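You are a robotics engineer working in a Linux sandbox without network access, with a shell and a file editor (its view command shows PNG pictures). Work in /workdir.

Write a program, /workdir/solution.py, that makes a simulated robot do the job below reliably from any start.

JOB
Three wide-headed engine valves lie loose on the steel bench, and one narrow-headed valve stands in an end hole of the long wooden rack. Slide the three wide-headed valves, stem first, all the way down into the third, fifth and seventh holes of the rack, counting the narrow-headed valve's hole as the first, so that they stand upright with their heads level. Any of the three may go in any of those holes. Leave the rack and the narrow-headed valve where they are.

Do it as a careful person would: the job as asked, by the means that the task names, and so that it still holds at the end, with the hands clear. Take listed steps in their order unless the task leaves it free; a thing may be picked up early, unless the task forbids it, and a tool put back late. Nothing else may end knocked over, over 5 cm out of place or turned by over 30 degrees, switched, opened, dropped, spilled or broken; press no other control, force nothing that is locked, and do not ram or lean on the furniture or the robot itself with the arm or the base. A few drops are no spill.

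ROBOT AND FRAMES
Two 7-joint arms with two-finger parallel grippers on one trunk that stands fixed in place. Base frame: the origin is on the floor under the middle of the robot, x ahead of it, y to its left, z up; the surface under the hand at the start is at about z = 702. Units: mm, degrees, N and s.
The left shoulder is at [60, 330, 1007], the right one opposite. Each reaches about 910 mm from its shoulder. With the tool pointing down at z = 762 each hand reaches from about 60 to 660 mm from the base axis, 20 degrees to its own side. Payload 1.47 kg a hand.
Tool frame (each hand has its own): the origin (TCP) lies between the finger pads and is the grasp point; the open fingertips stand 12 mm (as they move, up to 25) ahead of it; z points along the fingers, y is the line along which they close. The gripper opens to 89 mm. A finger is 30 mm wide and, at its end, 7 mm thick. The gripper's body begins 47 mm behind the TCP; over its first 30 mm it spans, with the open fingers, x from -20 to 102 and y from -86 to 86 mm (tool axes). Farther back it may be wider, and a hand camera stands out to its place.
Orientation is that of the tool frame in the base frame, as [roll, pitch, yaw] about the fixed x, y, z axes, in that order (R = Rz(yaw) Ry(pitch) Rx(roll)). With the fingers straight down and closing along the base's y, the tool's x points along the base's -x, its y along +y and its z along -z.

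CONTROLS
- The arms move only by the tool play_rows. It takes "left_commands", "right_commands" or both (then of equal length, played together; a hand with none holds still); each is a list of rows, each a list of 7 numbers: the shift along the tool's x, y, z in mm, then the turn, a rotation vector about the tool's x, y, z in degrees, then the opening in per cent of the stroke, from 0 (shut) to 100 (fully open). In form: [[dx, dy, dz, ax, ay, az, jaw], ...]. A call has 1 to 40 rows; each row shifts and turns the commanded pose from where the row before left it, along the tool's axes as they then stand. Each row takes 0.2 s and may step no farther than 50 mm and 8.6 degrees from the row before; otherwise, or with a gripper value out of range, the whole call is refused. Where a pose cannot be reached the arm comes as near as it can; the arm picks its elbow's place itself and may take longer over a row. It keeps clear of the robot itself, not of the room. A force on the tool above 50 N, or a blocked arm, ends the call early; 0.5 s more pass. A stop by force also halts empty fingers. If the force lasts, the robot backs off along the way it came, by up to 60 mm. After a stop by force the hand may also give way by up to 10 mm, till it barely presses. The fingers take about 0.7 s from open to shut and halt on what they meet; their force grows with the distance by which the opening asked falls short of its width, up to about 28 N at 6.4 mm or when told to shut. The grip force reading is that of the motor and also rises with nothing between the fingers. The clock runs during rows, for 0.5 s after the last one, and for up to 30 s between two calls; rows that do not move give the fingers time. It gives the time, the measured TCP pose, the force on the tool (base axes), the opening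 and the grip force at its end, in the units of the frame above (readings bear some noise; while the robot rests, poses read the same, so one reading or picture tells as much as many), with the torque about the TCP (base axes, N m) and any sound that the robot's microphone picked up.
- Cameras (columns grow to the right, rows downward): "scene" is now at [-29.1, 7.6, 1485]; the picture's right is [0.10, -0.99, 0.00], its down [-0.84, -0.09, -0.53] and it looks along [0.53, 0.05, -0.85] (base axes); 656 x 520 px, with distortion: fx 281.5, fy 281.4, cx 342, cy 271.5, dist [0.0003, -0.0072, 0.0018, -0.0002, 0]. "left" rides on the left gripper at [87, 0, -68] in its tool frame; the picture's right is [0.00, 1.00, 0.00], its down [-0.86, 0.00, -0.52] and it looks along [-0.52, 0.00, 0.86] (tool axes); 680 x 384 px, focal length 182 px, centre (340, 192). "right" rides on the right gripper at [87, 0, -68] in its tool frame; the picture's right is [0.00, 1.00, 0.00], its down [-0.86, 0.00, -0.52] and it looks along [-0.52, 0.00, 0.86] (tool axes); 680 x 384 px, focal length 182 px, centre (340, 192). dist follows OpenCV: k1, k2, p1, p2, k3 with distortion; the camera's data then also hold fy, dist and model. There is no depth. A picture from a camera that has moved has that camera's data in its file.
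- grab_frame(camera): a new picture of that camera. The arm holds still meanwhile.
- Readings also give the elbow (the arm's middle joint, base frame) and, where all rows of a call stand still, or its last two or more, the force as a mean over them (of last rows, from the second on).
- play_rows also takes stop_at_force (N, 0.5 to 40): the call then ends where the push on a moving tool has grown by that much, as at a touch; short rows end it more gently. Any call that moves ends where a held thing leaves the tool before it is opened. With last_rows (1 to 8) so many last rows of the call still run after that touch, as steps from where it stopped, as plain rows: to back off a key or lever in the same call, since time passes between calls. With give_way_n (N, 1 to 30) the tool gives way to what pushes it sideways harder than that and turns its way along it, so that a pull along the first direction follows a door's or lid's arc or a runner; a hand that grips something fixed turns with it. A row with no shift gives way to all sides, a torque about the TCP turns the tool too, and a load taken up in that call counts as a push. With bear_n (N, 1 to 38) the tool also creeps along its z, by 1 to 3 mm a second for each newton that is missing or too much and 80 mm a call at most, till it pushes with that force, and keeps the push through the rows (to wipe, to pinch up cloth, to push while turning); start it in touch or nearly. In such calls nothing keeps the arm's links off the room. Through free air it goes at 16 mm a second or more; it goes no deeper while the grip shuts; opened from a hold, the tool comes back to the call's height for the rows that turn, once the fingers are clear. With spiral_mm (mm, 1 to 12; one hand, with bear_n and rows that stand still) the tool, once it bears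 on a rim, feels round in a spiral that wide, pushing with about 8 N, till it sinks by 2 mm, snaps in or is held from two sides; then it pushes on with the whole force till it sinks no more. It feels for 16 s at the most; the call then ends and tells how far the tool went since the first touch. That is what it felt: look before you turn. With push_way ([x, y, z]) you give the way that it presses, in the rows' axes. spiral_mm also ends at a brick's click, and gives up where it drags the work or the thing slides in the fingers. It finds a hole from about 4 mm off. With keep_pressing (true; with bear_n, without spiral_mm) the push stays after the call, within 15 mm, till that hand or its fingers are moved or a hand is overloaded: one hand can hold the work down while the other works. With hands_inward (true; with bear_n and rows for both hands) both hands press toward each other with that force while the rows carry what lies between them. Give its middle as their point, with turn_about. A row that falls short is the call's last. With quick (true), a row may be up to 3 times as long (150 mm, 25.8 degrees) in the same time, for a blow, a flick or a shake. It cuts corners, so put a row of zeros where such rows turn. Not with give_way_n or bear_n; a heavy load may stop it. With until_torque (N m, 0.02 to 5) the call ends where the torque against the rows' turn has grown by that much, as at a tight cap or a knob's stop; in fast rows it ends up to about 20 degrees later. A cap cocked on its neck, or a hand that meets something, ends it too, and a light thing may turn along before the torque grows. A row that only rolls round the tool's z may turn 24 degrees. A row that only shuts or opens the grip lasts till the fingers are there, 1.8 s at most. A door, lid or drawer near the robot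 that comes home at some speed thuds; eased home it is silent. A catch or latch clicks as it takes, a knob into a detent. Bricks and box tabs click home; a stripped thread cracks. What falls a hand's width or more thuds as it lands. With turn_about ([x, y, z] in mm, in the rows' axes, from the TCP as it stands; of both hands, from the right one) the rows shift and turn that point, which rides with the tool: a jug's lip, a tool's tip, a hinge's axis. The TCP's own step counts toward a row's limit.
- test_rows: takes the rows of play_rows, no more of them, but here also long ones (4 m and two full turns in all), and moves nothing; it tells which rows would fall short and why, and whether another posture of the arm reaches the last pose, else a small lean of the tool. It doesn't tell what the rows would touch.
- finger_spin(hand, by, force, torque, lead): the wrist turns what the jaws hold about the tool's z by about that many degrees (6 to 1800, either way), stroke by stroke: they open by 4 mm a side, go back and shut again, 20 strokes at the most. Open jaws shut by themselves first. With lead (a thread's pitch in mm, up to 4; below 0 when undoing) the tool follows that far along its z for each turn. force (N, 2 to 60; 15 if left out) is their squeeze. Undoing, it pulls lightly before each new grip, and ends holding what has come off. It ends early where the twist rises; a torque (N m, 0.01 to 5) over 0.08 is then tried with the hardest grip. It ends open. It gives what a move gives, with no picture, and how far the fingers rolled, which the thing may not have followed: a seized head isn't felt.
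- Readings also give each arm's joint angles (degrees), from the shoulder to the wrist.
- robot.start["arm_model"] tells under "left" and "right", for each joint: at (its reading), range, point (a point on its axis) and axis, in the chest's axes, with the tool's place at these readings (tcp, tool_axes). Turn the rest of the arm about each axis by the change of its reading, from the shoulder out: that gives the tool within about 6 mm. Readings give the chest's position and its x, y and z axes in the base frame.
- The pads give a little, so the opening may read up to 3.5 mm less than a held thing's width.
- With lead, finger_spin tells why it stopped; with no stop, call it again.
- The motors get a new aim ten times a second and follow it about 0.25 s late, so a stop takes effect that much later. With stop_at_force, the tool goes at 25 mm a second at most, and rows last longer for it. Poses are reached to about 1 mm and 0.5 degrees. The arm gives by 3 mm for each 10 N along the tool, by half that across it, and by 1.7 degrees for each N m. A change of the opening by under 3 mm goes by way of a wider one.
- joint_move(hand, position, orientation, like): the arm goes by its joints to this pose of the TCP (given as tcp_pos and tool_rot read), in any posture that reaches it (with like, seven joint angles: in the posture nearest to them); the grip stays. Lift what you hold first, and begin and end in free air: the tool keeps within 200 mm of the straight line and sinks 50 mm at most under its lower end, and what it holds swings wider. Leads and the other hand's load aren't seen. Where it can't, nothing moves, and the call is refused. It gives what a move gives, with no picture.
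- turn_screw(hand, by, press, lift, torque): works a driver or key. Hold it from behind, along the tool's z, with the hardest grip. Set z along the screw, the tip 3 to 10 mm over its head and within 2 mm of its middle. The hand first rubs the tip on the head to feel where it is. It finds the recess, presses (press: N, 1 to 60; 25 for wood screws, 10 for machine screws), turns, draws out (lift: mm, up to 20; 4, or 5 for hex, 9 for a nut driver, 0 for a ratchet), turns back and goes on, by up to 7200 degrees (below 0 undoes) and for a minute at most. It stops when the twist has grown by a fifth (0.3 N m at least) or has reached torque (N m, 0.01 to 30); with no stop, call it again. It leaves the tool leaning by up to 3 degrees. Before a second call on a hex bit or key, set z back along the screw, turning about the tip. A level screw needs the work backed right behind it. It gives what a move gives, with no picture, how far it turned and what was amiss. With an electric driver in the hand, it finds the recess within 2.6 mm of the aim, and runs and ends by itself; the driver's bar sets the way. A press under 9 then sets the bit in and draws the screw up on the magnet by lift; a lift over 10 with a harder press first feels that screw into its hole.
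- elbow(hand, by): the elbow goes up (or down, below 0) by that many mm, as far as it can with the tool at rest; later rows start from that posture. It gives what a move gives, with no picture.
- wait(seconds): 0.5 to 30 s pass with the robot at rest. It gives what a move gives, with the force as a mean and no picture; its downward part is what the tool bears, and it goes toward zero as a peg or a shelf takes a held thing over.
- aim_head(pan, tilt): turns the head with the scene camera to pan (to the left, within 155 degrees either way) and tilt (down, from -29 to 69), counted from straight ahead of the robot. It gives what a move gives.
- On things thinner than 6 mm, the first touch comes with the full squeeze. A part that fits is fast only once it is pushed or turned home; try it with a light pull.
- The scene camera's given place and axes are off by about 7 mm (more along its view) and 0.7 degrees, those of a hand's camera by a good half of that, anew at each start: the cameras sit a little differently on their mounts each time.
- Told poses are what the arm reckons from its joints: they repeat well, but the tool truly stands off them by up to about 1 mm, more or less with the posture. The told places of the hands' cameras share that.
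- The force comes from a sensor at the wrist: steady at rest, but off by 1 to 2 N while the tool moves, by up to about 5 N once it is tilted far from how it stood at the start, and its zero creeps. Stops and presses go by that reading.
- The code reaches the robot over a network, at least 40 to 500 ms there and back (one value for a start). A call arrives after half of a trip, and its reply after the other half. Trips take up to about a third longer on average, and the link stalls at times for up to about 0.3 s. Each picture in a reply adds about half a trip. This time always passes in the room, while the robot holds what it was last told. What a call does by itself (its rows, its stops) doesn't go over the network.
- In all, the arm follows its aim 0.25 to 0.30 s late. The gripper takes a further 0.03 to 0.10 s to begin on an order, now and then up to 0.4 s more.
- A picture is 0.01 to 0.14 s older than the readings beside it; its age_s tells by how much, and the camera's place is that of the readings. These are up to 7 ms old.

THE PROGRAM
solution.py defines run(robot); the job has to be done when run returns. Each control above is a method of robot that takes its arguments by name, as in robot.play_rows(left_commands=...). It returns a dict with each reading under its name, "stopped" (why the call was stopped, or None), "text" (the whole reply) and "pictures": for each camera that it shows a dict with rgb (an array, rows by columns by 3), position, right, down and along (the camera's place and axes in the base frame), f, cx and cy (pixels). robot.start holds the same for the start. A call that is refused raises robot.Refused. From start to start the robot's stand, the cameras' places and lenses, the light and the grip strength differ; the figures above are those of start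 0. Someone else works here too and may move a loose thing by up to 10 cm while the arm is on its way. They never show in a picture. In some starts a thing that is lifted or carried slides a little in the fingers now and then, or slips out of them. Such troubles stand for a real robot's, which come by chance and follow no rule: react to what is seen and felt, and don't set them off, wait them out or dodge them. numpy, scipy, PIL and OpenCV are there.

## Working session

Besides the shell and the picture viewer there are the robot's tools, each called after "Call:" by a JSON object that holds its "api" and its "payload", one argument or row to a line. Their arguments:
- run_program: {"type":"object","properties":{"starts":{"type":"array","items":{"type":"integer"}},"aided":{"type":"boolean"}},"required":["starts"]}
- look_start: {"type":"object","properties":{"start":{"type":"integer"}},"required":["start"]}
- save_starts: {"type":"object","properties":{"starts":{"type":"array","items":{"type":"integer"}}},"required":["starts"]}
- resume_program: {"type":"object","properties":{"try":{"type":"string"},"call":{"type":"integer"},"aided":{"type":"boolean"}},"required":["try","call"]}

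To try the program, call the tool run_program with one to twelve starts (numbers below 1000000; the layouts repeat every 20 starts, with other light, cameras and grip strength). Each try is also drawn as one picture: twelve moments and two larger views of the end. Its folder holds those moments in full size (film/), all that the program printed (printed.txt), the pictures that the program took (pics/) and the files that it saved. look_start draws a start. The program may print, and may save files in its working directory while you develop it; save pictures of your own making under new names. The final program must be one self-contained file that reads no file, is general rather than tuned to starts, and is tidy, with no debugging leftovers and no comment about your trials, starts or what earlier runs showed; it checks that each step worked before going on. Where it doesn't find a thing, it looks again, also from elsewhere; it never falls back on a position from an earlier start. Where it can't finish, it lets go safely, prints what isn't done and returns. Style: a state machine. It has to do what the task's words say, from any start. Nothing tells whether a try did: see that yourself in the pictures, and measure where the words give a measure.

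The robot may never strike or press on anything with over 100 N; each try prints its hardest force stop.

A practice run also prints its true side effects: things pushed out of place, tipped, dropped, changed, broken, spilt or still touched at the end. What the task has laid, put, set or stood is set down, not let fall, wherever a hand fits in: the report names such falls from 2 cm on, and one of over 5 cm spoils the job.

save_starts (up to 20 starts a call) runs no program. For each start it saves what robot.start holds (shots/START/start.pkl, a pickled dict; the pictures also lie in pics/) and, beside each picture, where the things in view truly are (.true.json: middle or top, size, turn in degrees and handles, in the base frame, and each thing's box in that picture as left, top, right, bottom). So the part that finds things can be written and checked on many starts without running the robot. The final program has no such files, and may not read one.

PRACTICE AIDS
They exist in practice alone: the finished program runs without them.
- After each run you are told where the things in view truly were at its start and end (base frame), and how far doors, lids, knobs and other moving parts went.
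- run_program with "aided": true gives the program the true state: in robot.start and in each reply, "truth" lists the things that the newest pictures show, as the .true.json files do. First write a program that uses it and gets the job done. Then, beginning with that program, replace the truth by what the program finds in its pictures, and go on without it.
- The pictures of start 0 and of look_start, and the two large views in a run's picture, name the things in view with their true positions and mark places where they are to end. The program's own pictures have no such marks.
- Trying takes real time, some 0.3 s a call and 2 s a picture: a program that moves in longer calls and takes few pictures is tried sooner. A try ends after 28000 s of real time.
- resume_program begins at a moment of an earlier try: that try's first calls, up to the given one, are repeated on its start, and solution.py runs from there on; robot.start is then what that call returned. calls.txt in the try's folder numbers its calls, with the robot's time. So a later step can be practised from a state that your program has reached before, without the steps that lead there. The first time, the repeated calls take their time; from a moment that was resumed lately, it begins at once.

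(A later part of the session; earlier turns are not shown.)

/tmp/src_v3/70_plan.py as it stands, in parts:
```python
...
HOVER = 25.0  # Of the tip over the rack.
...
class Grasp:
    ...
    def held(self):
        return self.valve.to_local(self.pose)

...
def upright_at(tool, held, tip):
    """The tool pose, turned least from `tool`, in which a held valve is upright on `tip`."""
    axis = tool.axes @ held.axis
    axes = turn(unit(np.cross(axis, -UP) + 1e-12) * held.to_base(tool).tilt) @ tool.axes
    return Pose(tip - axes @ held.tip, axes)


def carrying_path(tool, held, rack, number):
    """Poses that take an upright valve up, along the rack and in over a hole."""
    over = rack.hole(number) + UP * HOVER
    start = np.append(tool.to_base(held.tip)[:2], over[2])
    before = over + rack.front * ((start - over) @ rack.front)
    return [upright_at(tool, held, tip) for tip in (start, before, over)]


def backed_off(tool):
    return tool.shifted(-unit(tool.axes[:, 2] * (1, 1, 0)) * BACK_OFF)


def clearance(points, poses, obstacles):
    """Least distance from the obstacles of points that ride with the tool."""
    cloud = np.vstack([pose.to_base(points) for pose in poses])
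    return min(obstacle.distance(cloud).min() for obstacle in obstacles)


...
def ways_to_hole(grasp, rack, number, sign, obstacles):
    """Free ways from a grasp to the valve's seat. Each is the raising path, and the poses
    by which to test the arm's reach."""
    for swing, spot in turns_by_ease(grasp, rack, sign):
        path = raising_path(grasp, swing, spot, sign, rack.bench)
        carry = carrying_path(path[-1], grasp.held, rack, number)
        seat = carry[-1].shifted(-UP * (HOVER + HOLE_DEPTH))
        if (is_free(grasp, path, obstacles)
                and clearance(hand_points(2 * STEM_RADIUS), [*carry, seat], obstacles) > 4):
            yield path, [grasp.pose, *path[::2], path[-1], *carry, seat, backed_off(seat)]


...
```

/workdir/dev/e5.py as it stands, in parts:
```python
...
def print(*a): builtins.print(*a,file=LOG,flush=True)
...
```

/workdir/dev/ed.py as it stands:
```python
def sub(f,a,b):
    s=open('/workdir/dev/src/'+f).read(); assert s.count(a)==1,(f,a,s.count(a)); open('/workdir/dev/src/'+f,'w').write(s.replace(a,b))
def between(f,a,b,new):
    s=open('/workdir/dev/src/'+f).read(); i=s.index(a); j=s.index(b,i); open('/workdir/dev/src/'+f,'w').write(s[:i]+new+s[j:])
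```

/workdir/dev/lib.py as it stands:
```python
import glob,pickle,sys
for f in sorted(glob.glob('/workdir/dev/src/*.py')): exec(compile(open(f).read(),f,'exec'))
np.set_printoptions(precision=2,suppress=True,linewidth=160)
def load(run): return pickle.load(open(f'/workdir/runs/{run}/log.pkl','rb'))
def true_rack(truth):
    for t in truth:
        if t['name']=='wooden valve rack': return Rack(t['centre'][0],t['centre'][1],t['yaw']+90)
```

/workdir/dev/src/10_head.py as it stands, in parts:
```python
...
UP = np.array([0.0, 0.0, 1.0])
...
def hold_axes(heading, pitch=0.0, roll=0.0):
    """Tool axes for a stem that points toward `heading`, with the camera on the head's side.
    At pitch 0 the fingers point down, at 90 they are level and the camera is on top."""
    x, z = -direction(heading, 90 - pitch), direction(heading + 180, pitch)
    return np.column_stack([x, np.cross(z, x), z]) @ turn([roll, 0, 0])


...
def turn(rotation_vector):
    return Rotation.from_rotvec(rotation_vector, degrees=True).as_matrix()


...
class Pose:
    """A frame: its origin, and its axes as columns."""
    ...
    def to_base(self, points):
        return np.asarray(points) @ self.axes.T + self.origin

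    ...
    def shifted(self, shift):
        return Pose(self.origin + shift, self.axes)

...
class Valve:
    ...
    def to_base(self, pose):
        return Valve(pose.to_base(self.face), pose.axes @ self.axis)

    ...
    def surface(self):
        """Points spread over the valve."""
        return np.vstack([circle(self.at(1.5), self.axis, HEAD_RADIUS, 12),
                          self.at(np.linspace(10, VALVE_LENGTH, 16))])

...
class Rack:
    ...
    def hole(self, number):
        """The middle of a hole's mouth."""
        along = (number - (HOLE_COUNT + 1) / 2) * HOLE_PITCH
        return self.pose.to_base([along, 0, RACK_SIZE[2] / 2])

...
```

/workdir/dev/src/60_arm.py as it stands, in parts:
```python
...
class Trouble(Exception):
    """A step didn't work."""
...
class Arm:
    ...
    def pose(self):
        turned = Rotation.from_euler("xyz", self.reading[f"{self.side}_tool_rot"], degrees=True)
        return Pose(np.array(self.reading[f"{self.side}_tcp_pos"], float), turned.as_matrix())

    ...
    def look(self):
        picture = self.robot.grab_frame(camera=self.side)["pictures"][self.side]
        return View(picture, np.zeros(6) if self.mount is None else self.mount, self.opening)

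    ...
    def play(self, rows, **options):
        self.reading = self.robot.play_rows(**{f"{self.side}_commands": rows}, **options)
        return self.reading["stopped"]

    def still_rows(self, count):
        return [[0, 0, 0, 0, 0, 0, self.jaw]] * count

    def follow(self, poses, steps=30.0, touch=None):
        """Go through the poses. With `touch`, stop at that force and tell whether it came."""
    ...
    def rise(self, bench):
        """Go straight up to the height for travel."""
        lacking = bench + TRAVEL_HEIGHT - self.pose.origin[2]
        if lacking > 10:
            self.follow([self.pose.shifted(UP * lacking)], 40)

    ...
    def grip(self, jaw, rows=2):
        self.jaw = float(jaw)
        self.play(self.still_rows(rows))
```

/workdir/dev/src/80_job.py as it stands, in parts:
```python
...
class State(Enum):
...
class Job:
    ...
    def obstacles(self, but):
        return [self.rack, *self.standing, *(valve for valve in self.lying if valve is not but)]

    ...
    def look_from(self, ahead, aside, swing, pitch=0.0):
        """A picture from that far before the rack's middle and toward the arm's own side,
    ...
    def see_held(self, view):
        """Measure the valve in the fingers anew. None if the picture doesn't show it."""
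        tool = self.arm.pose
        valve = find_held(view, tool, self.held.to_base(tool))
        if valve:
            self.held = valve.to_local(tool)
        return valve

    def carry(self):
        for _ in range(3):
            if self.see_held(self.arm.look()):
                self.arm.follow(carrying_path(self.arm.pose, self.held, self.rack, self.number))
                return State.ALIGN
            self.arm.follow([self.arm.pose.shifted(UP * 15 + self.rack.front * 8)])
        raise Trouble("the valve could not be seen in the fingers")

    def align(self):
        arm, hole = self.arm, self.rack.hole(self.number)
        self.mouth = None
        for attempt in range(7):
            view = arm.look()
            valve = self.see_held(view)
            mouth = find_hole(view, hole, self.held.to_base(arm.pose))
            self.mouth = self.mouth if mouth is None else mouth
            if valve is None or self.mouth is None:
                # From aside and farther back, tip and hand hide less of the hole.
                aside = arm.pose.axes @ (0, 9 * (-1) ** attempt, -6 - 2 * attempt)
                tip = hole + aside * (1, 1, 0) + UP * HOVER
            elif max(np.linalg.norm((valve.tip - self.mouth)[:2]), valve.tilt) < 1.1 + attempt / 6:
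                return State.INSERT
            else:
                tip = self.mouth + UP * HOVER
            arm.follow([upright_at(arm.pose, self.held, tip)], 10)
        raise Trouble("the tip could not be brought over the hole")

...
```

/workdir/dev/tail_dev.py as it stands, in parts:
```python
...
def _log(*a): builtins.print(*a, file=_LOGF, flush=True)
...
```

```bash
cd /workdir/runs; for r in 021*; do echo == $r; grep -E "INDUCED|TROUBLE|survey|stop" $r/log.txt | cut -c1-170; done
```

```text
== 021_start0
26 survey>CHOOSE p4-4 cpu3 filled [] lying [354.5 -52.2]h3 [355.3  67.5]h2 [ 355.  -172.6]h2
   INDUCED back 45 v -20 hole 7 opening 7.2 tcp [ 385.2 -155.8  877.8]
61 carry TROUBLE induced pics 7-7
   stop: stopped in row 10 (left hand): the force on the tool changed by as much as was asked; the  [325.6, -174.1, 731.3] [-0.1, -0.6, 0.3]
83 survey>CHOOSE p8-8 cpu3 filled [] lying [355.  -51.9]h2 [355.4  67.7]h2 [ 360.  -172.6]h1
108 survey>CHOOSE p12-12 cpu4 filled [] lying [355.4 -53.3]h2 [356.   67.1]h4 [ 360.7 -172.6]h3
   INDUCED back 1 v -12 hole 3 opening 7.2 tcp [421.6   2.7 877.1]
145 carry TROUBLE induced pics 15-15
   stop: stopped in row 9 (right hand): the force on the tool changed by as much as was asked; the  [324.9, 67.1, 731.2] [-0.2, 0.5, 0.4]
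169 survey>CHOOSE p16-16 cpu4 filled [] lying [355.7 -54.2]h1 [359.6  69.5]h2 [ 360.9 -172.6]h2
   INDUCED back 44 v -6 hole 3 opening 7.2 tcp [382.1   1.7 876.4]
206 carry TROUBLE induced pics 19-19
   stop: stopped in row 8 (right hand): the held thing left the tool; the commanded pose is now the [344.1, 66.3, 812.7] [-0.5, 0.3, 0.3]
208 recover TROUBLE the valve slipped out of the fingers pics 20-19
214 survey>CHOOSE p20-20 cpu3 filled [] lying [355.6 -54.4]h1 [ 360.  -173.9]h1 [421.   81.5]h-156t60
223 inspect TROUBLE the valve is no longer where it was seen pics 21-21
268 survey>CHOOSE p22-27 cpu17 filled [] lying [355.5 -53.1]h3 [ 361.4 -172.3]h2 [420.4  82.3]h-157t60
   stop: stopped in row 8 (left hand): the held thing left the tool; the commanded pose is now the  [432.0, -165.5, 872.9] [-1.1, -2.3, -0.5]
300 carry TROUBLE the valve slipped out of the fingers pics 30-30
337 survey>CHOOSE p31-35 cpu12 filled [] lying [ 405.  -189.1]h150t60 [353.3 -51.7]h4 [421.2  82.4]h-158t60
== 021_start1
26 survey>CHOOSE p4-4 cpu4 filled [] lying [405.1  46.9]h2 [405.3 168. ]h2 [405.2 -72.9]h3
   INDUCED back 14 v -6 hole 3 opening 7.6 tcp [464.5 108.3 877.1]
64 carry TROUBLE induced pics 7-7
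   stop: stopped in row 9 (right hand): the force on the tool changed by as much as was asked; the  [375.4, 168.8, 731.2] [0.3, 0.7, 0.1]
87 survey>CHOOSE p8-8 cpu3 filled [] lying [405.8  46.4]h2 [411.5 166.9]h4 [406.1 -72.6]h3
111 survey>CHOOSE p12-12 cpu3 filled [] lying [406.6  46.7]h2 [411.6 166.3]h5 [405.8 -71.8]h3
   INDUCED back -3 v -20 hole 7 opening 7.2 tcp [487.8 -59.4 877.6]
146 carry TROUBLE induced pics 15-15
   stop: stopped in row 9 (left hand): the force on the tool changed by as much as was asked; the c [374.0, -73.0, 730.6] [0.2, 0.1, 0.7]
170 survey>CHOOSE p16-16 cpu3 filled [] lying [405.8  47.6]h2 [411.4 166.4]h4 [408.3 -69.6]h1
   INDUCED back 27 v -20 hole 7 opening 7.2 tcp [453.8 -62.7 877. ]
208 carry TROUBLE induced pics 19-19
229 survey>CHOOSE p20-20 cpu3 filled [] lying [406.4  47.3]h3 [411.4 165.8]h4 [414.3 -68. ]h2
   INDUCED back 59 v -12 hole 3 opening 7.6 tcp [416.3 103.3 878.8]
267 carry TROUBLE induced pics 23-23
   stop: stopped in row 9 (right hand): the force on the tool changed by as much as was asked; the  [380.3, 165.9, 732.0] [-0.1, 0.3, -0.1]
289 survey>CHOOSE p24-24 cpu3 filled [] lying [406.3  47.3]h2 [417.1 169. ]h4 [414.6 -69.2]h1
== 021_start2
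26 survey>CHOOSE p4-4 cpu3 filled [] lying [358.9 118.1]h1 [356.8  -2.5]h1 [ 355.  -121.3]h3
   INDUCED back 13 v -6 hole 7 opening 7.2 tcp [ 409.8 -110.1  879.7]
62 carry TROUBLE induced pics 7-7
   stop: stopped in row 10 (left hand): the force on the tool changed by as much as was asked; the  [322.8, -124.2, 731.0] [0.3, -0.2, 0.3]
84 survey>CHOOSE p8-8 cpu3 filled [] lying [ 357.7 -121.1]h2 [358.5 117.8]h1 [356.9  -1.5]h2
107 survey>CHOOSE p12-12 cpu3 filled [] lying [355.9  -2.4]h2 [355.6 118.3]h2 [ 358.4 -121.2]h3
   stop: stopped in row 7 (right hand): the held thing left the tool; the commanded pose is now the [335.7, 115.4, 745.8] [-0.1, -0.1, -0.1]
129 turn_upright TROUBLE the valve slipped out of the fingers pics 15-14
135 survey>CHOOSE p15-15 cpu2 filled [] lying [355.8  -1.2]h3 [357.7 122.5]h-7 [ 357.8 -122. ]h3
   stop: stopped in row 8 (right hand): the held thing left the tool; the commanded pose is now the [399.3, 66.0, 873.2] [2.7, -0.9, -0.3]
162 carry TROUBLE the valve slipped out of the fingers pics 18-18
202 survey>CHOOSE p19-24 cpu14 filled [] lying [ 358.2 -121.6]h2 [355.5  -2.4]h2
   INDUCED back 21 v -12 hole 3 opening 7.2 tcp [406.   53.7 878.9]
240 carry TROUBLE induced pics 27-27
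   stop: stopped in row 6 (right hand): the force on the tool changed by as much as was asked; the  [322.8, -2.6, 738.0] [0.0, 0.3, 0.1]
293 survey>CHOOSE p28-33 cpu12 filled [] lying [358.6   1. ]h3 [ 358.9 -122. ]h2
   stop: stopped in row 9 (right hand): the held thing left the tool; the commanded pose is now the [340.4, 26.9, 747.2] [0.1, 0.3, 0.1]
312 turn_upright TROUBLE the valve slipped out of the fingers pics 36-35
350 survey>CHOOSE p36-41 cpu11 filled [] lying [372.5  22.1]h-26 [ 358.4 -121.6]h2
   INDUCED back 24 v -20 hole 3 opening 7.5 tcp [409.   53.5 878.4]
385 carry TROUBLE induced pics 44-44
   stop: stopped in row 9 (right hand): the force on the tool changed by as much as was asked; the  [345.0, 36.3, 731.9] [0.4, 0.6, 0.2]
441 survey>CHOOSE p45-50 cpu17 filled [] lying [376.4  21.6]h-26 [ 358.4 -121.3]h2
== 021_start3
29 survey>CHOOSE p4-4 cpu3 filled [] lying [354.5 -54.1]h2 [356.2  65.6]h2 [ 354.1 -174.8]h2
   INDUCED back 13 v -12 hole 7 opening 7.2 tcp [ 413.9 -163.3  879.8]
68 carry TROUBLE induced pics 7-7
   stop: stopped in row 11 (left hand): the force on the tool changed by as much as was asked; the  [322.8, -175.8, 730.3] [-0.3, 0.0, 1.0]
91 survey>CHOOSE p8-8 cpu3 filled [] lying [354.7 -53.6]h3 [356.1  66.5]h2 [ 357.4 -175.2]h2
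115 survey>CHOOSE p12-12 cpu3 filled [] lying [356.8 -53.4]h2 [355.8  67.1]h1 [ 360.9 -173. ]h2
   INDUCED back 19 v -6 hole 3 opening 7.2 tcp [404.7   2.4 878.8]
151 carry TROUBLE induced pics 15-15
   stop: stopped in row 9 (right hand): the force on the tool changed by as much as was asked; the  [325.3, 67.0, 731.6] [0.1, -0.2, 0.0]
172 survey>CHOOSE p16-16 cpu3 filled [] lying [356.6 -52.7]h2 [360.8  69.8]h1 [ 361.7 -173.4]h2
   INDUCED back 20 v -12 hole 3 opening 7.6 tcp [405.5   2.  877.6]
211 carry TROUBLE induced pics 19-19
   stop: stopped in row 10 (right hand): the force on the tool changed by as much as was asked; the [330.5, 71.4, 731.6] [-0.1, -0.7, -0.1]
232 survey>CHOOSE p20-20 cpu2 filled [] lying [357.1 -53.2]h2 [366.4  73.8]h-0 [ 360.5 -172.7]h3
   INDUCED back 39 v -20 hole 7 opening 7.2 tcp [ 394.7 -153.5  877.5]
269 carry TROUBLE induced pics 23-23
   stop: stopped in row 11 (left hand): the force on the tool changed by as much as was asked; the  [327.1, -175.6, 731.1] [-0.7, 0.2, 0.6]
291 survey>CHOOSE p24-24 cpu2 filled [] lying [354.5 -53.6]h2 [ 361.9 -175.4]h2 [365.9  72.3]h-1
```

```bash
cd /workdir/dev
python3 - <<'E'
exec(open('/workdir/dev/ed.py').read())
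between('70_plan.py','def carrying_path','def backed_off','''def carrying_path(tool, held, rack, number, obstacles):
    """Poses that take an upright valve up a slope to over a hole, as low as it is free."""
    over = rack.hole(number) + UP * HOVER
    for lift in (0, 30, 60):
        slope = np.linspace(tool.to_base(held.tip) + UP * lift, over + rack.front * 45, 8)
        poses = [upright_at(tool, held, tip) for tip in (*slope, over)]
        if clearance(held.surface(), poses, obstacles) > 10:
            break
    return poses


''')
sub('70_plan.py','carrying_path(path[-1], grasp.held, rack, number)','carrying_path(path[-1], grasp.held, rack, number, obstacles)')
sub('70_plan.py','''            yield path, [grasp.pose, *path[::2], path[-1], *carry, seat, backed_off(seat)]''','''            yield path, [grasp.pose, *path[::2], path[-1], *carry[::4], seat, backed_off(seat)]''')
between('80_job.py','    def carry(self):','    def align','''    def carry(self):
        arm = self.arm
        for _ in range(3):
            if self.see_held(arm.look()):
                arm.follow(carrying_path(arm.pose, self.held, self.rack, self.number,
                                         self.obstacles(self.valve)), 25)
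                return State.ALIGN
            arm.follow([arm.pose.shifted(UP * 15 + self.rack.front * 8)])
        raise Trouble("the valve could not be seen in the fingers")

''')
E
cat > x_drop3.py <<'E'

# ---- data: let each valve go from the upright hold, then take pictures
import random
_rng = random.Random()
_drops = [0]
def _induce(self):
    arm = self.arm
    path = carrying_path(arm.pose, self.held, self.rack, self.number, self.obstacles(self.valve))
    pitch = _rng.uniform(0, 6); off = np.array([_rng.gauss(0, 3), _rng.gauss(0, 3), 0])
    path = [Pose(p.origin + off, p.axes @ turn([0, SIGN * pitch, 0])) for p in path]
    rows = arm.rows(path, 25, 8.4) + arm.still_rows(3)
    k = _rng.randint(1, len(rows) - 1)
    arm.play(rows[:k] + [r[:6] + [62] for r in rows[k:k + 3]] + [[0, 0, 0, 0, 0, 0, 62]] * 5)
    _log(f'   INDUCED row {k}/{len(rows)} pitch {pitch:.0f} hole {self.number} tip', arm.pose.to_base(self.held.tip) - self.rack.hole(self.number))
    arm.jaw = 62
    arm.follow([backed_off(arm.pose)], 15); self.held = None; arm.rise(self.bench)
SIGN = -1
def _c(self):
    if not self.see_held(self.arm.look()): raise Trouble('unseen')
    _induce(self); _drops[0] += 1
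    self.arm.grip(100); self.robot.state = 'survey'
    for vp in ((-5, 0, 180), (140, 0, 0), (10, 220, 180), (10, -220, 180), (0, 100, 0), (0, -100, 0))[:6 if _drops[0] == 3 else 0]:
        try: self.look_from(*vp)
        except self.robot.Refused: pass
    if _drops[0] == 3: return State.FINISH
    self.filled.add(self.number)
    return State.CHOOSE
Job.carry = _c
E
python3 - <<'E'
exec(open('/workdir/dev/lib.py').read())
A=hold_axes(180,90); print(A, A@turn([0,-6,0]))
E
./build.sh dev x_drop3.py
```

```text
[[ 0. -0.  1.]
 [ 0. -1. -0.]
 [ 1.  0. -0.]] [[ 0.1  -0.    0.99]
 [-0.   -1.   -0.  ]
 [ 0.99  0.   -0.1 ]]
1677 ../solution.py
```

```bash
cd /workdir/dev; cat v_close.py; python3 v_close.py 021_start0 21 20
```

```text
exec(open('/workdir/dev/lib.py').read())
from PIL import Image, ImageDraw
run=sys.argv[1]; P=load(run); ims=[]
for i in map(int,sys.argv[2:]):
    p=P[i]; v=View(p['pic'],p['mount'] if p['mount'] is not None else np.zeros(6),p['state'][p['cam']+'_opening'])
    r=Rack(*p['rack']); f=find_lying(v,r)
    t=[t for t in (p['reply'].get('truth') or []) if t['name']=='inlet valve' and t['tilt']>10]
    print(i,p['tag'],[(round(s,2),x.middle[:2].round(1),round(x.heading),round(x.tilt)) for s,x in f],[x['centre'] for x in t])
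    im=Image.fromarray(p['pic']['rgb']).crop((140,0,540,300)).resize((800,600),Image.LANCZOS); d=ImageDraw.Draw(im)
    for s,x in f[:1]:
        for pts,_ in valve_outline(v,x):
            for q in v.project(pts): a,b=(q[0]-140+.5)*2,(q[1]+.5)*2; d.ellipse((a-1,b-1,a+1,b+1),fill='red')
    d.text((5,5),str(i),fill='yellow'); ims.append(im)
W=Image.new('RGB',(1600,600*((len(ims)+1)//2)))
for k,im in enumerate(ims): W.paste(im,(k%2*800,k//2*600))
W.save('/tmp/o.png')
21 inspect [(np.float32(0.89), array([351.4, -54.4]), 4, 83)] [[420.0, 80.0, 738.0], [354.0, -53.0, 714.0], [360.0, -172.0, 714.0]]
20 survey [(np.float32(1.0), array([355.6, -54.4]), 1, 83), (np.float32(0.94), array([ 360. , -173.9]), 1, 83), (np.float32(0.89), array([421. ,  81.5]), -156, 60), (np.float32(0.66), array([476. , 145.6]), 86, 54)] [[420.0, 80.0, 738.0], [354.0, -53.0, 714.0], [360.0, -172.0, 714.0]]
```

View /tmp/o.png

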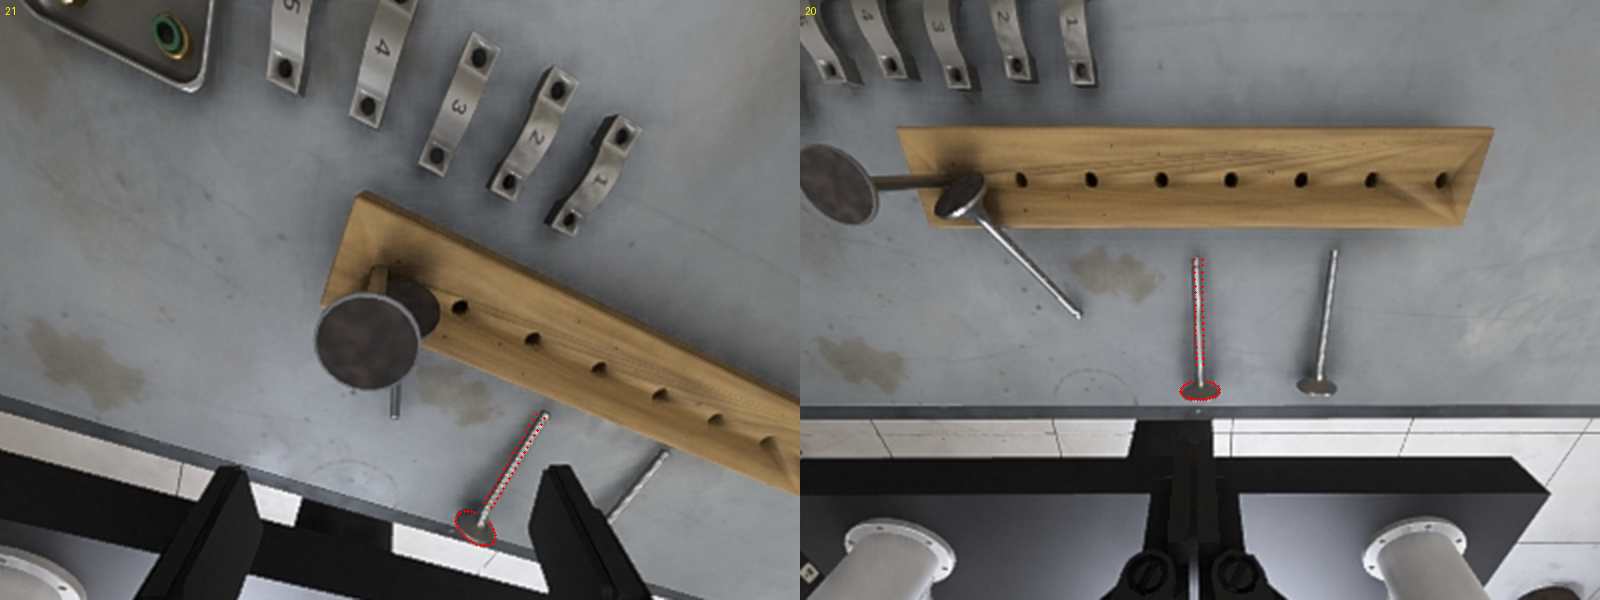

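Call:
{"api": "run_program", "payload": {
  "starts": [3,5,6,10,11,12,13,14],
  "aided": true
}}

```text
start 3: the program ran to its end; ended at 183 s after 104 calls; force stops 0; side effects: none; picture: runs/022_start3/film.png
truly, at the start (base frame, mm): inlet valve middle [354.0, 67.0, 714.0], turned -64.0 degrees; rack hole 3 top [480.0, 20.0, 710.0], turned 180.0 degrees; inlet valve middle [354.0, -53.0, 714.0], turned -64.0 degrees; rack hole 5 top [480.0, -76.0, 710.0], turned 180.0 degrees; inlet valve middle [354.0, -173.0, 714.0], turned -64.0 degrees; rack hole 7 top [480.0, -172.0, 710.0], turned 180.0 degrees; exhaust valve middle [480.0, 116.0, 775.0], turned 180.0 degrees; cam bearing cap middle [563.0, 109.0, 713.0], turned 179.0 degrees; cam bearing cap middle [567.0, 67.0, 713.0], turned 179.0 degrees; cam bearing cap middle [568.0, 151.0, 713.0], turned -179.0 degrees; cam bearing cap middle [565.0, 25.0, 713.0], turned 180.0 degrees; cam bearing cap middle [565.0, 193.0, 713.0], turned -178.0 degrees; valve stem seal middle [534.0, 246.0, 712.0], turned 180.0 degrees; wooden valve rack middle [480.0, -52.0, 727.0], turned 180.0 degrees; valve stem seal middle [565.0, 246.0, 712.0], turned 180.0 degrees; spring retainer middle [670.0, 92.0, 710.0], turned 180.0 degrees
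truly, at the end (base frame, mm): inlet valve middle [356.0, 195.0, 714.0], turned 52.0 degrees; rack hole 3 top [480.0, 20.0, 710.0], turned 180.0 degrees; inlet valve middle [301.0, -1.0, 714.0], turned -44.0 degrees; rack hole 5 top [480.0, -76.0, 710.0], turned 180.0 degrees; inlet valve middle [448.0, -342.0, 714.0], turned -54.0 degrees; rack hole 7 top [480.0, -172.0, 710.0], turned 180.0 degrees; exhaust valve middle [480.0, 116.0, 775.0], turned 180.0 degrees; cam bearing cap middle [567.0, 67.0, 713.0], turned 179.0 degrees; cam bearing cap middle [565.0, 25.0, 713.0], turned 180.0 degrees; cam bearing cap middle [563.0, 109.0, 713.0], turned 179.0 degrees; cam bearing cap middle [568.0, 151.0, 713.0], turned -179.0 degrees; wooden valve rack middle [480.0, -52.0, 727.0], turned 180.0 degrees; spring retainer middle [670.0, 92.0, 710.0], turned 180.0 degrees; spring retainer middle [668.0, 137.0, 710.0], turned 180.0 degrees; cam bearing cap middle [565.0, 193.0, 713.0], turned -178.0 degrees; spring retainer middle [710.0, 91.0, 710.0], turned 180.0 degrees
truly, parts that move: fourth valve guide slides from 0 (shut) to 1 (open) mm: 0 at the start, 0 to 0 on the way, 0 at the end; fifth valve guide slides from 0 (shut) to 1 (open) mm: 0 at the start, 0 to 0 on the way, 0 at the end; third valve guide slides from 0 (shut) to 1 (open) mm: 0 at the start, 0 to 0 on the way, 0 at the end; sixth valve guide slides from 0 (shut) to 1 (open) mm: 0 at the start, 0 to 0 on the way, 0 at the end; second valve guide slides from 0 (shut) to 1 (open) mm: 0 at the start, 0 to 0 on the way, 0 at the end
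CRASH

start 5: the program ran to its end; ended at 288 s after 137 calls; force stops 0; side effects: none; picture: runs/022_start5/film.png
truly, at the start (base frame, mm): inlet valve middle [354.0, 117.0, 714.0], turned -64.0 degrees; rack hole 3 top [480.0, 70.0, 710.0], turned 180.0 degrees; inlet valve middle [354.0, -3.0, 714.0], turned -64.0 degrees; rack hole 5 top [480.0, -26.0, 710.0], turned 180.0 degrees; inlet valve middle [354.0, -123.0, 714.0], turned -64.0 degrees; rack hole 7 top [480.0, -122.0, 710.0], turned 180.0 degrees; exhaust valve middle [480.0, 166.0, 775.0], turned 180.0 degrees; cream rag middle [752.0, -171.0, 838.0], its own corners [[763.0, -120.0, 820.0], [694.0, -145.0, 843.0], [739.0, -211.0, 815.0], [801.0, -175.0, 834.0]], 53% lying open; third valve guide middle [787.0, -268.0, 839.0], slid to 0.0 (shut 0.0, open 1.0); second valve guide middle [782.0, -219.0, 839.0], slid to 0.0 (shut 0.0, open 1.0); fourth valve guide middle [793.0, -316.0, 839.0], slid to 0.0 (shut 0.0, open 1.0); fifth valve guide middle [798.0, -365.0, 839.0], slid to 0.0 (shut 0.0, open 1.0); cylinder head middle [804.0, -335.0, 806.0], turned -174.0 degrees; sixth valve guide middle [803.0, -414.0, 839.0], slid to 0.0 (shut 0.0, open 1.0); seventh valve guide middle [808.0, -462.0, 839.0], slid to 0.0 (shut 0.0, open 1.0); valve stem seal middle [534.0, 296.0, 712.0], turned 180.0 degrees
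truly, at the end (base frame, mm): inlet valve middle [356.0, 173.0, 714.0], turned -66.0 degrees; rack hole 3 top [480.0, 70.0, 710.0], turned -180.0 degrees; inlet valve middle [504.0, -310.0, 714.0], turned 74.0 degrees; rack hole 5 top [480.0, -26.0, 710.0], turned -180.0 degrees; inlet valve middle [347.0, 97.0, 714.0], turned -81.0 degrees; rack hole 7 top [480.0, -122.0, 710.0], turned -180.0 degrees; cream rag middle [752.0, -171.0, 838.0], its own corners [[763.0, -120.0, 820.0], [694.0, -145.0, 843.0], [739.0, -211.0, 815.0], [801.0, -175.0, 834.0]], 53% lying open; wooden valve rack middle [480.0, -2.0, 727.0], turned -180.0 degrees; second valve guide middle [782.0, -219.0, 839.0], slid to 0.0 (shut 0.0, open 1.0); third valve guide middle [787.0, -268.0, 839.0], slid to 0.0 (shut 0.0, open 1.0); cam bearing cap middle [565.0, 75.0, 713.0], turned 180.0 degrees; exhaust valve middle [480.0, 166.0, 775.0], turned -180.0 degrees; cam bearing cap middle [567.0, 117.0, 713.0], turned 179.0 degrees; fourth valve guide middle [793.0, -316.0, 839.0], slid to 0.0 (shut 0.0, open 1.0); cam bearing cap middle [563.0, 159.0, 713.0], turned 179.0 degrees; spring retainer middle [670.0, 142.0, 710.0], turned 180.0 degrees
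truly, parts that move: third valve guide slides from 0 (shut) to 1 (open) mm: 0 at the start, 0 to 0 on the way, 0 at the end; second valve guide slides from 0 (shut) to 1 (open) mm: 0 at the start, 0 to 0 on the way, 0 at the end; fourth valve guide slides from 0 (shut) to 1 (open) mm: 0 at the start, 0 to 0 on the way, 0 at the end; fifth valve guide slides from 0 (shut) to 1 (open) mm: 0 at the start, 0 to 0 on the way, 0 at the end; sixth valve guide slides from 0 (shut) to 1 (open) mm: 0 at the start, 0 to 0 on the way, 0 at the end; seventh valve guide slides from 0 (shut) to 1 (open) mm: 0 at the start, 0 to 0 on the way, 0 at the end
CRASH

start 6: the program ran to its end; ended at 399 s after 191 calls; force stops 0; side effects: valve on the floor; picture: runs/022_start6/film.png
truly, at the start (base frame, mm): inlet valve middle [354.0, 67.0, 714.0], turned -64.0 degrees; rack hole 3 top [480.0, 20.0, 710.0], turned 180.0 degrees; inlet valve middle [354.0, -53.0, 714.0], turned -64.0 degrees; rack hole 5 top [480.0, -76.0, 710.0], turned 180.0 degrees; inlet valve middle [354.0, -173.0, 714.0], turned -64.0 degrees; rack hole 7 top [480.0, -172.0, 710.0], turned 180.0 degrees; exhaust valve middle [480.0, 116.0, 775.0], turned 180.0 degrees; cam bearing cap middle [567.0, 67.0, 713.0], turned 179.0 degrees; cam bearing cap middle [563.0, 109.0, 713.0], turned 179.0 degrees; cam bearing cap middle [565.0, 25.0, 713.0], turned 180.0 degrees; cam bearing cap middle [568.0, 151.0, 713.0], turned -179.0 degrees; wooden valve rack middle [480.0, -52.0, 727.0], turned 180.0 degrees; cam bearing cap middle [565.0, 193.0, 713.0], turned -178.0 degrees; spring retainer middle [670.0, 92.0, 710.0], turned 180.0 degrees; valve stem seal middle [534.0, 246.0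, 712.0], turned 180.0 degrees; spring retainer middle [668.0, 137.0, 710.0], turned 180.0 degrees
truly, at the end (base frame, mm): inlet valve middle [379.0, 238.0, 714.0], turned -173.0 degrees; rack hole 3 top [480.0, 20.0, 710.0], turned 180.0 degrees; inlet valve middle [-274.0, -872.0, 12.0], turned -108.0 degrees; rack hole 5 top [480.0, -76.0, 710.0], turned 180.0 degrees; inlet valve middle [349.0, 12.0, 714.0], turned 56.0 degrees; rack hole 7 top [480.0, -172.0, 710.0], turned 180.0 degrees; exhaust valve middle [480.0, 116.0, 775.0], turned 180.0 degrees; cam bearing cap middle [567.0, 67.0, 713.0], turned 179.0 degrees; cam bearing cap middle [565.0, 25.0, 713.0], turned 180.0 degrees; cam bearing cap middle [563.0, 109.0, 713.0], turned 179.0 degrees; cam bearing cap middle [568.0, 151.0, 713.0], turned -179.0 degrees; wooden valve rack middle [480.0, -52.0, 727.0], turned 180.0 degrees; spring retainer middle [670.0, 92.0, 710.0], turned 180.0 degrees; spring retainer middle [668.0, 137.0, 710.0], turned 180.0 degrees; cam bearing cap middle [565.0, 193.0, 713.0], turned -178.0 degrees; spring retainer middle [710.0, 91.0, 710.0], turned 180.0 degrees
truly, parts that move: fourth valve guide slides from 0 (shut) to 1 (open) mm: 0 at the start, 0 to 0 on the way, 0 at the end; second valve guide slides from 0 (shut) to 1 (open) mm: 0 at the start, 0 to 0 on the way, 0 at the end; third valve guide slides from 0 (shut) to 1 (open) mm: 0 at the start, 0 to 0 on the way, 0 at the end
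CRASH

start 10: the program ran to its end; ended at 191 s after 109 calls; force stops 0; side effects: none; picture: runs/022_start10/film.png
truly, at the start (base frame, mm): inlet valve middle [404.0, 167.0, 714.0], turned -64.0 degrees; rack hole 3 top [530.0, 120.0, 710.0], turned 180.0 degrees; inlet valve middle [404.0, 47.0, 714.0], turned -64.0 degrees; rack hole 5 top [530.0, 24.0, 710.0], turned 180.0 degrees; inlet valve middle [404.0, -73.0, 714.0], turned -64.0 degrees; rack hole 7 top [530.0, -72.0, 710.0], turned 180.0 degrees; exhaust valve middle [530.0, 216.0, 775.0], turned 180.0 degrees; cam bearing cap middle [613.0, 209.0, 713.0], turned 179.0 degrees; cam bearing cap middle [618.0, 251.0, 713.0], turned -179.0 degrees; cam bearing cap middle [617.0, 167.0, 713.0], turned 179.0 degrees; wooden valve rack middle [530.0, 48.0, 727.0], turned 180.0 degrees; cam bearing cap middle [616.0, 293.0, 713.0], turned -178.0 degrees; cam bearing cap middle [615.0, 125.0, 713.0], turned 180.0 degrees; valve stem seal middle [584.0, 346.0, 712.0], turned 180.0 degrees; valve stem seal middle [615.0, 346.0, 712.0], turned 180.0 degrees; valve stem seal middle [599.0, 370.0, 712.0], turned 180.0 degrees
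truly, at the end (base frame, mm): inlet valve middle [478.0, 38.0, 714.0], turned 9.0 degrees; rack hole 3 top [530.0, 120.0, 710.0], turned 180.0 degrees; inlet valve middle [540.0, -78.0, 764.0], turned 25.0 degrees; rack hole 5 top [530.0, 24.0, 710.0], turned 180.0 degrees; inlet valve middle [393.0, -165.0, 714.0], turned -67.0 degrees; rack hole 7 top [530.0, -72.0, 710.0], turned 180.0 degrees; cream rag middle [802.0, -121.0, 838.0], its own corners [[813.0, -70.0, 820.0], [744.0, -95.0, 843.0], [789.0, -161.0, 815.0], [851.0, -125.0, 834.0]], 53% lying open; wooden valve rack middle [530.0, 48.0, 727.0], turned 180.0 degrees; second valve guide middle [832.0, -169.0, 839.0], slid to 0.0 (shut 0.0, open 1.0); third valve guide middle [837.0, -218.0, 839.0], slid to 0.0 (shut 0.0, open 1.0); cam bearing cap middle [615.0, 125.0, 713.0], turned 180.0 degrees; exhaust valve middle [530.0, 216.0, 775.0], turned 180.0 degrees; cam bearing cap middle [617.0, 167.0, 713.0], turned 179.0 degrees; fourth valve guide middle [843.0, -266.0, 839.0], slid to 0.0 (shut 0.0, open 1.0); cam bearing cap middle [613.0, 209.0, 713.0], turned 179.0 degrees; spring retainer middle [720.0, 192.0, 710.0], turned 180.0 degrees
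truly, parts that move: third valve guide slides from 0 (shut) to 1 (open) mm: 0 at the start, 0 to 0 on the way, 0 at the end; fourth valve guide slides from 0 (shut) to 1 (open) mm: 0 at the start, 0 to 0 on the way, 0 at the end; second valve guide slides from 0 (shut) to 1 (open) mm: 0 at the start, 0 to 0 on the way, 0 at the end
CRASH

start 11: the program ran to its end; ended at 208 s after 119 calls; force stops 0; side effects: cam cap was pushed out of place; picture: runs/022_start11/film.png
truly, at the start (base frame, mm): inlet valve middle [354.0, 117.0, 714.0], turned -64.0 degrees; rack hole 3 top [480.0, 70.0, 710.0], turned 180.0 degrees; inlet valve middle [354.0, -3.0, 714.0], turned -64.0 degrees; rack hole 5 top [480.0, -26.0, 710.0], turned 180.0 degrees; inlet valve middle [354.0, -123.0, 714.0], turned -64.0 degrees; rack hole 7 top [480.0, -122.0, 710.0], turned 180.0 degrees; exhaust valve middle [480.0, 166.0, 775.0], turned 180.0 degrees; cam bearing cap middle [568.0, 201.0, 713.0], turned -179.0 degrees; cam bearing cap middle [566.0, 243.0, 713.0], turned -178.0 degrees; cam bearing cap middle [563.0, 159.0, 713.0], turned 179.0 degrees; spring retainer middle [668.0, 187.0, 710.0], turned 180.0 degrees; spring retainer middle [669.0, 239.0, 710.0], turned 180.0 degrees; valve stem seal middle [596.0, 296.0, 712.0], turned 180.0 degrees; valve stem seal middle [565.0, 296.0, 712.0], turned 180.0 degrees; cam bearing cap middle [567.0, 117.0, 713.0], turned 179.0 degrees; spring retainer middle [670.0, 142.0, 710.0], turned 180.0 degrees
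truly, at the end (base frame, mm): inlet valve middle [556.0, 84.0, 767.0], turned -166.0 degrees; rack hole 3 top [480.0, 70.0, 710.0], turned -180.0 degrees; inlet valve middle [353.0, -208.0, 714.0], turned 128.0 degrees; rack hole 5 top [480.0, -26.0, 710.0], turned -180.0 degrees; inlet valve middle [343.0, -327.0, 714.0], turned -138.0 degrees; rack hole 7 top [480.0, -122.0, 710.0], turned -180.0 degrees; cream rag middle [752.0, -171.0, 838.0], its own corners [[763.0, -120.0, 820.0], [694.0, -145.0, 843.0], [739.0, -211.0, 815.0], [801.0, -175.0, 834.0]], 53% lying open; wooden valve rack middle [480.0, -2.0, 727.0], turned -180.0 degrees; second valve guide middle [782.0, -219.0, 839.0], slid to 0.0 (shut 0.0, open 1.0); cam bearing cap middle [566.0, 60.0, 713.0], turned -148.0 degrees; third valve guide middle [787.0, -268.0, 839.0], slid to 0.0 (shut 0.0, open 1.0); exhaust valve middle [480.0, 166.0, 775.0], turned -180.0 degrees; cam bearing cap middle [567.0, 117.0, 713.0], turned 179.0 degrees; fourth valve guide middle [793.0, -316.0, 839.0], slid to 0.0 (shut 0.0, open 1.0); cam bearing cap middle [563.0, 159.0, 713.0], turned 179.0 degrees; spring retainer middle [670.0, 142.0, 710.0], turned 180.0 degrees
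truly, parts that move: third valve guide slides from 0 (shut) to 1 (open) mm: 0 at the start, 0 to 0 on the way, 0 at the end; fifth valve guide slides from 0 (shut) to 1 (open) mm: 0 at the start, 0 to 0 on the way, 0 at the end; sixth valve guide slides from 0 (shut) to 1 (open) mm: 0 at the start, 0 to 0 on the way, 0 at the end; fourth valve guide slides from 0 (shut) to 1 (open) mm: 0 at the start, 0 to 0 on the way, 0 at the end; second valve guide slides from 0 (shut) to 1 (open) mm: 0 at the start, 0 to 0 on the way, 0 at the end; seventh valve guide slides from 0 (shut) to 1 (open) mm: 0 at the start, 0 to 0 on the way, 0 at the end
CRASH

start 12: the program ran to its end; ended at 177 s after 104 calls; force stops 0; side effects: none; picture: runs/022_start12/film.png
truly, at the start (base frame, mm): inlet valve middle [404.0, 167.0, 714.0], turned -64.0 degrees; rack hole 3 top [530.0, 120.0, 710.0], turned 180.0 degrees; inlet valve middle [404.0, 47.0, 714.0], turned -64.0 degrees; rack hole 5 top [530.0, 24.0, 710.0], turned 180.0 degrees; inlet valve middle [404.0, -73.0, 714.0], turned -64.0 degrees; rack hole 7 top [530.0, -72.0, 710.0], turned 180.0 degrees; exhaust valve middle [530.0, 216.0, 775.0], turned 180.0 degrees; cream rag middle [802.0, -121.0, 838.0], its own corners [[813.0, -70.0, 820.0], [744.0, -95.0, 843.0], [789.0, -161.0, 815.0], [851.0, -125.0, 834.0]], 53% lying open; third valve guide middle [837.0, -218.0, 839.0], slid to 0.0 (shut 0.0, open 1.0); fourth valve guide middle [843.0, -266.0, 839.0], slid to 0.0 (shut 0.0, open 1.0); second valve guide middle [832.0, -169.0, 839.0], slid to 0.0 (shut 0.0, open 1.0); valve stem seal middle [584.0, 346.0, 712.0], turned 180.0 degrees; valve stem seal middle [599.0, 370.0,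 712.0], turned 180.0 degrees; valve stem seal middle [615.0, 346.0, 712.0], turned 180.0 degrees; valve stem seal middle [584.0, 394.0, 712.0], turned 180.0 degrees; cam bearing cap middle [616.0, 293.0, 713.0], turned -178.0 degrees
truly, at the end (base frame, mm): inlet valve middle [446.0, 338.0, 714.0], turned 6.0 degrees; rack hole 3 top [530.0, 120.0, 710.0], turned 180.0 degrees; inlet valve middle [454.0, 220.0, 714.0], turned 31.0 degrees; rack hole 5 top [530.0, 24.0, 710.0], turned 180.0 degrees; inlet valve middle [466.0, 113.0, 714.0], turned -169.0 degrees; rack hole 7 top [530.0, -72.0, 710.0], turned 180.0 degrees; cream rag middle [802.0, -121.0, 838.0], its own corners [[813.0, -70.0, 820.0], [744.0, -95.0, 843.0], [789.0, -161.0, 815.0], [851.0, -125.0, 834.0]], 53% lying open; wooden valve rack middle [530.0, 48.0, 727.0], turned 180.0 degrees; second valve guide middle [832.0, -169.0, 839.0], slid to 0.0 (shut 0.0, open 1.0); third valve guide middle [837.0, -218.0, 839.0], slid to 0.0 (shut 0.0, open 1.0); cam bearing cap middle [615.0, 125.0, 713.0], turned 180.0 degrees; exhaust valve middle [531.0, 216.0, 775.0], turned 180.0 degrees; cam bearing cap middle [617.0, 167.0, 713.0], turned 179.0 degrees; fourth valve guide middle [843.0, -266.0, 839.0], slid to 0.0 (shut 0.0, open 1.0); cam bearing cap middle [613.0, 209.0, 713.0], turned 179.0 degrees; spring retainer middle [720.0, 192.0, 710.0], turned 180.0 degrees
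truly, parts that move: third valve guide slides from 0 (shut) to 1 (open) mm: 0 at the start, 0 to 0 on the way, 0 at the end; fourth valve guide slides from 0 (shut) to 1 (open) mm: 0 at the start, 0 to 0 on the way, 0 at the end; second valve guide slides from 0 (shut) to 1 (open) mm: 0 at the start, 0 to 0 on the way, 0 at the end; fifth valve guide slides from 0 (shut) to 1 (open) mm: 0 at the start, 0 to 0 on the way, 0 at the end; sixth valve guide slides from 0 (shut) to 1 (open) mm: 0 at the start, 0 to 0 on the way, 0 at the end
CRASH

start 13: the program ran to its end; ended at 175 s after 105 calls; force stops 0; side effects: none; picture: runs/022_start13/film.png
truly, at the start (base frame, mm): inlet valve middle [354.0, 117.0, 714.0], turned -64.0 degrees; rack hole 3 top [480.0, 70.0, 710.0], turned 180.0 degrees; inlet valve middle [354.0, -3.0, 714.0], turned -64.0 degrees; rack hole 5 top [480.0, -26.0, 710.0], turned 180.0 degrees; inlet valve middle [354.0, -123.0, 714.0], turned -64.0 degrees; rack hole 7 top [480.0, -122.0, 710.0], turned 180.0 degrees; cream rag middle [752.0, -171.0, 838.0], its own corners [[763.0, -120.0, 820.0], [694.0, -145.0, 843.0], [739.0, -211.0, 815.0], [801.0, -175.0, 834.0]], 53% lying open; second valve guide middle [782.0, -219.0, 839.0], slid to 0.0 (shut 0.0, open 1.0); third valve guide middle [787.0, -268.0, 839.0], slid to 0.0 (shut 0.0, open 1.0); fourth valve guide middle [793.0, -316.0, 839.0], slid to 0.0 (shut 0.0, open 1.0); exhaust valve middle [480.0, 166.0, 775.0], turned 180.0 degrees; fifth valve guide middle [798.0, -365.0, 839.0], slid to 0.0 (shut 0.0, open 1.0); cylinder head middle [804.0, -335.0, 806.0], turned -174.0 degrees; sixth valve guide middle [803.0, -414.0, 839.0], slid to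 0.0 (shut 0.0, open 1.0); seventh valve guide middle [808.0, -462.0, 839.0], slid to 0.0 (shut 0.0, open 1.0); cam bearing cap middle [568.0, 201.0, 713.0], turned -179.0 degrees
truly, at the end (base frame, mm): inlet valve middle [551.0, -114.0, 714.0], turned 154.0 degrees; rack hole 3 top [480.0, 70.0, 710.0], turned 180.0 degrees; inlet valve middle [465.0, -98.0, 764.0], turned 161.0 degrees; rack hole 5 top [480.0, -26.0, 710.0], turned 180.0 degrees; inlet valve middle [437.0, -288.0, 714.0], turned -35.0 degrees; rack hole 7 top [480.0, -122.0, 710.0], turned 180.0 degrees; cream rag middle [752.0, -171.0, 838.0], its own corners [[763.0, -120.0, 820.0], [694.0, -145.0, 843.0], [739.0, -211.0, 815.0], [801.0, -175.0, 834.0]], 53% lying open; wooden valve rack middle [480.0, -2.0, 727.0], turned 180.0 degrees; second valve guide middle [782.0, -219.0, 839.0], slid to 0.0 (shut 0.0, open 1.0); third valve guide middle [787.0, -268.0, 839.0], slid to 0.0 (shut 0.0, open 1.0); cam bearing cap middle [565.0, 75.0, 713.0], turned 180.0 degrees; exhaust valve middle [480.0, 166.0, 775.0], turned 180.0 degrees; cam bearing cap middle [567.0, 117.0, 713.0], turned 179.0 degrees; fourth valve guide middle [793.0, -316.0, 839.0], slid to 0.0 (shut 0.0, open 1.0); cam bearing cap middle [563.0, 159.0, 713.0], turned 179.0 degrees; spring retainer middle [670.0, 142.0, 710.0], turned 180.0 degrees
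truly, parts that move: second valve guide slides from 0 (shut) to 1 (open) mm: 0 at the start, 0 to 0 on the way, 0 at the end; third valve guide slides from 0 (shut) to 1 (open) mm: 0 at the start, 0 to 0 on the way, 0 at the end; fourth valve guide slides from 0 (shut) to 1 (open) mm: 0 at the start, 0 to 0 on the way, 0 at the end; fifth valve guide slides from 0 (shut) to 1 (open) mm: 0 at the start, 0 to 0 on the way, 0 at the end; sixth valve guide slides from 0 (shut) to 1 (open) mm: 0 at the start, 0 to 0 on the way, 0 at the end; seventh valve guide slides from 0 (shut) to 1 (open) mm: 0 at the start, 0 to 0 on the way, 0 at the end
CRASH

start 14: the program ran to its end; ended at 326 s after 176 calls; force stops 0; side effects: none; picture: runs/022_start14/film.png
truly, at the start (base frame, mm): inlet valve middle [354.0, 117.0, 714.0], turned -64.0 degrees; rack hole 3 top [480.0, 70.0, 710.0], turned 180.0 degrees; inlet valve middle [354.0, -3.0, 714.0], turned -64.0 degrees; rack hole 5 top [480.0, -26.0, 710.0], turned 180.0 degrees; inlet valve middle [354.0, -123.0, 714.0], turned -64.0 degrees; rack hole 7 top [480.0, -122.0, 710.0], turned 180.0 degrees; exhaust valve middle [480.0, 166.0, 775.0], turned 180.0 degrees; wooden valve rack middle [480.0, -2.0, 727.0], turned 180.0 degrees; cam bearing cap middle [563.0, 159.0, 713.0], turned 179.0 degrees; cam bearing cap middle [567.0, 117.0, 713.0], turned 179.0 degrees; cam bearing cap middle [565.0, 75.0, 713.0], turned 180.0 degrees; cam bearing cap middle [568.0, 201.0, 713.0], turned -179.0 degrees; cam bearing cap middle [566.0, 243.0, 713.0], turned -178.0 degrees; valve stem seal middle [534.0, 296.0, 712.0], turned 180.0 degrees; valve stem seal middle [565.0, 296.0, 712.0],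 turned 180.0 degrees; valve stem seal middle [549.0, 320.0, 712.0], turned 180.0 degrees
truly, at the end (base frame, mm): inlet valve middle [589.0, -119.0, 714.0], turned -1.0 degrees; rack hole 3 top [480.0, 70.0, 710.0], turned 180.0 degrees; inlet valve middle [344.0, -200.0, 714.0], turned 39.0 degrees; rack hole 5 top [480.0, -26.0, 710.0], turned 180.0 degrees; inlet valve middle [355.0, -279.0, 714.0], turned 62.0 degrees; rack hole 7 top [480.0, -122.0, 710.0], turned 180.0 degrees; cream rag middle [752.0, -171.0, 838.0], its own corners [[763.0, -120.0, 820.0], [694.0, -145.0, 843.0], [739.0, -211.0, 815.0], [801.0, -175.0, 834.0]], 53% lying open; wooden valve rack middle [480.0, -2.0, 727.0], turned 180.0 degrees; second valve guide middle [782.0, -219.0, 839.0], slid to 0.0 (shut 0.0, open 1.0); third valve guide middle [787.0, -268.0, 839.0], slid to 0.0 (shut 0.0, open 1.0); cam bearing cap middle [565.0, 75.0, 713.0], turned 180.0 degrees; exhaust valve middle [480.0, 166.0, 775.0], turned 180.0 degrees; cam bearing cap middle [567.0, 117.0, 713.0], turned 179.0 degrees; fourth valve guide middle [793.0, -316.0, 839.0], slid to 0.0 (shut 0.0, open 1.0); cam bearing cap middle [563.0, 159.0, 713.0], turned 179.0 degrees; spring retainer middle [670.0, 142.0, 710.0], turned 180.0 degrees
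truly, parts that move: fifth valve guide slides from 0 (shut) to 1 (open) mm: 0 at the start, 0 to 0 on the way, 0 at the end; sixth valve guide slides from 0 (shut) to 1 (open) mm: 0 at the start, 0 to 0 on the way, 0 at the end; fourth valve guide slides from 0 (shut) to 1 (open) mm: 0 at the start, 0 to 0 on the way, 0 at the end; seventh valve guide slides from 0 (shut) to 1 (open) mm: 0 at the start, 0 to 0 on the way, 0 at the end; third valve guide slides from 0 (shut) to 1 (open) mm: 0 at the start, 0 to 0 on the way, 0 at the end; second valve guide slides from 0 (shut) to 1 (open) mm: 0 at the start, 0 to 0 on the way, 0 at the end
Not done: no valve stands in hole 3, 5; the arm was stopped on its way.
```

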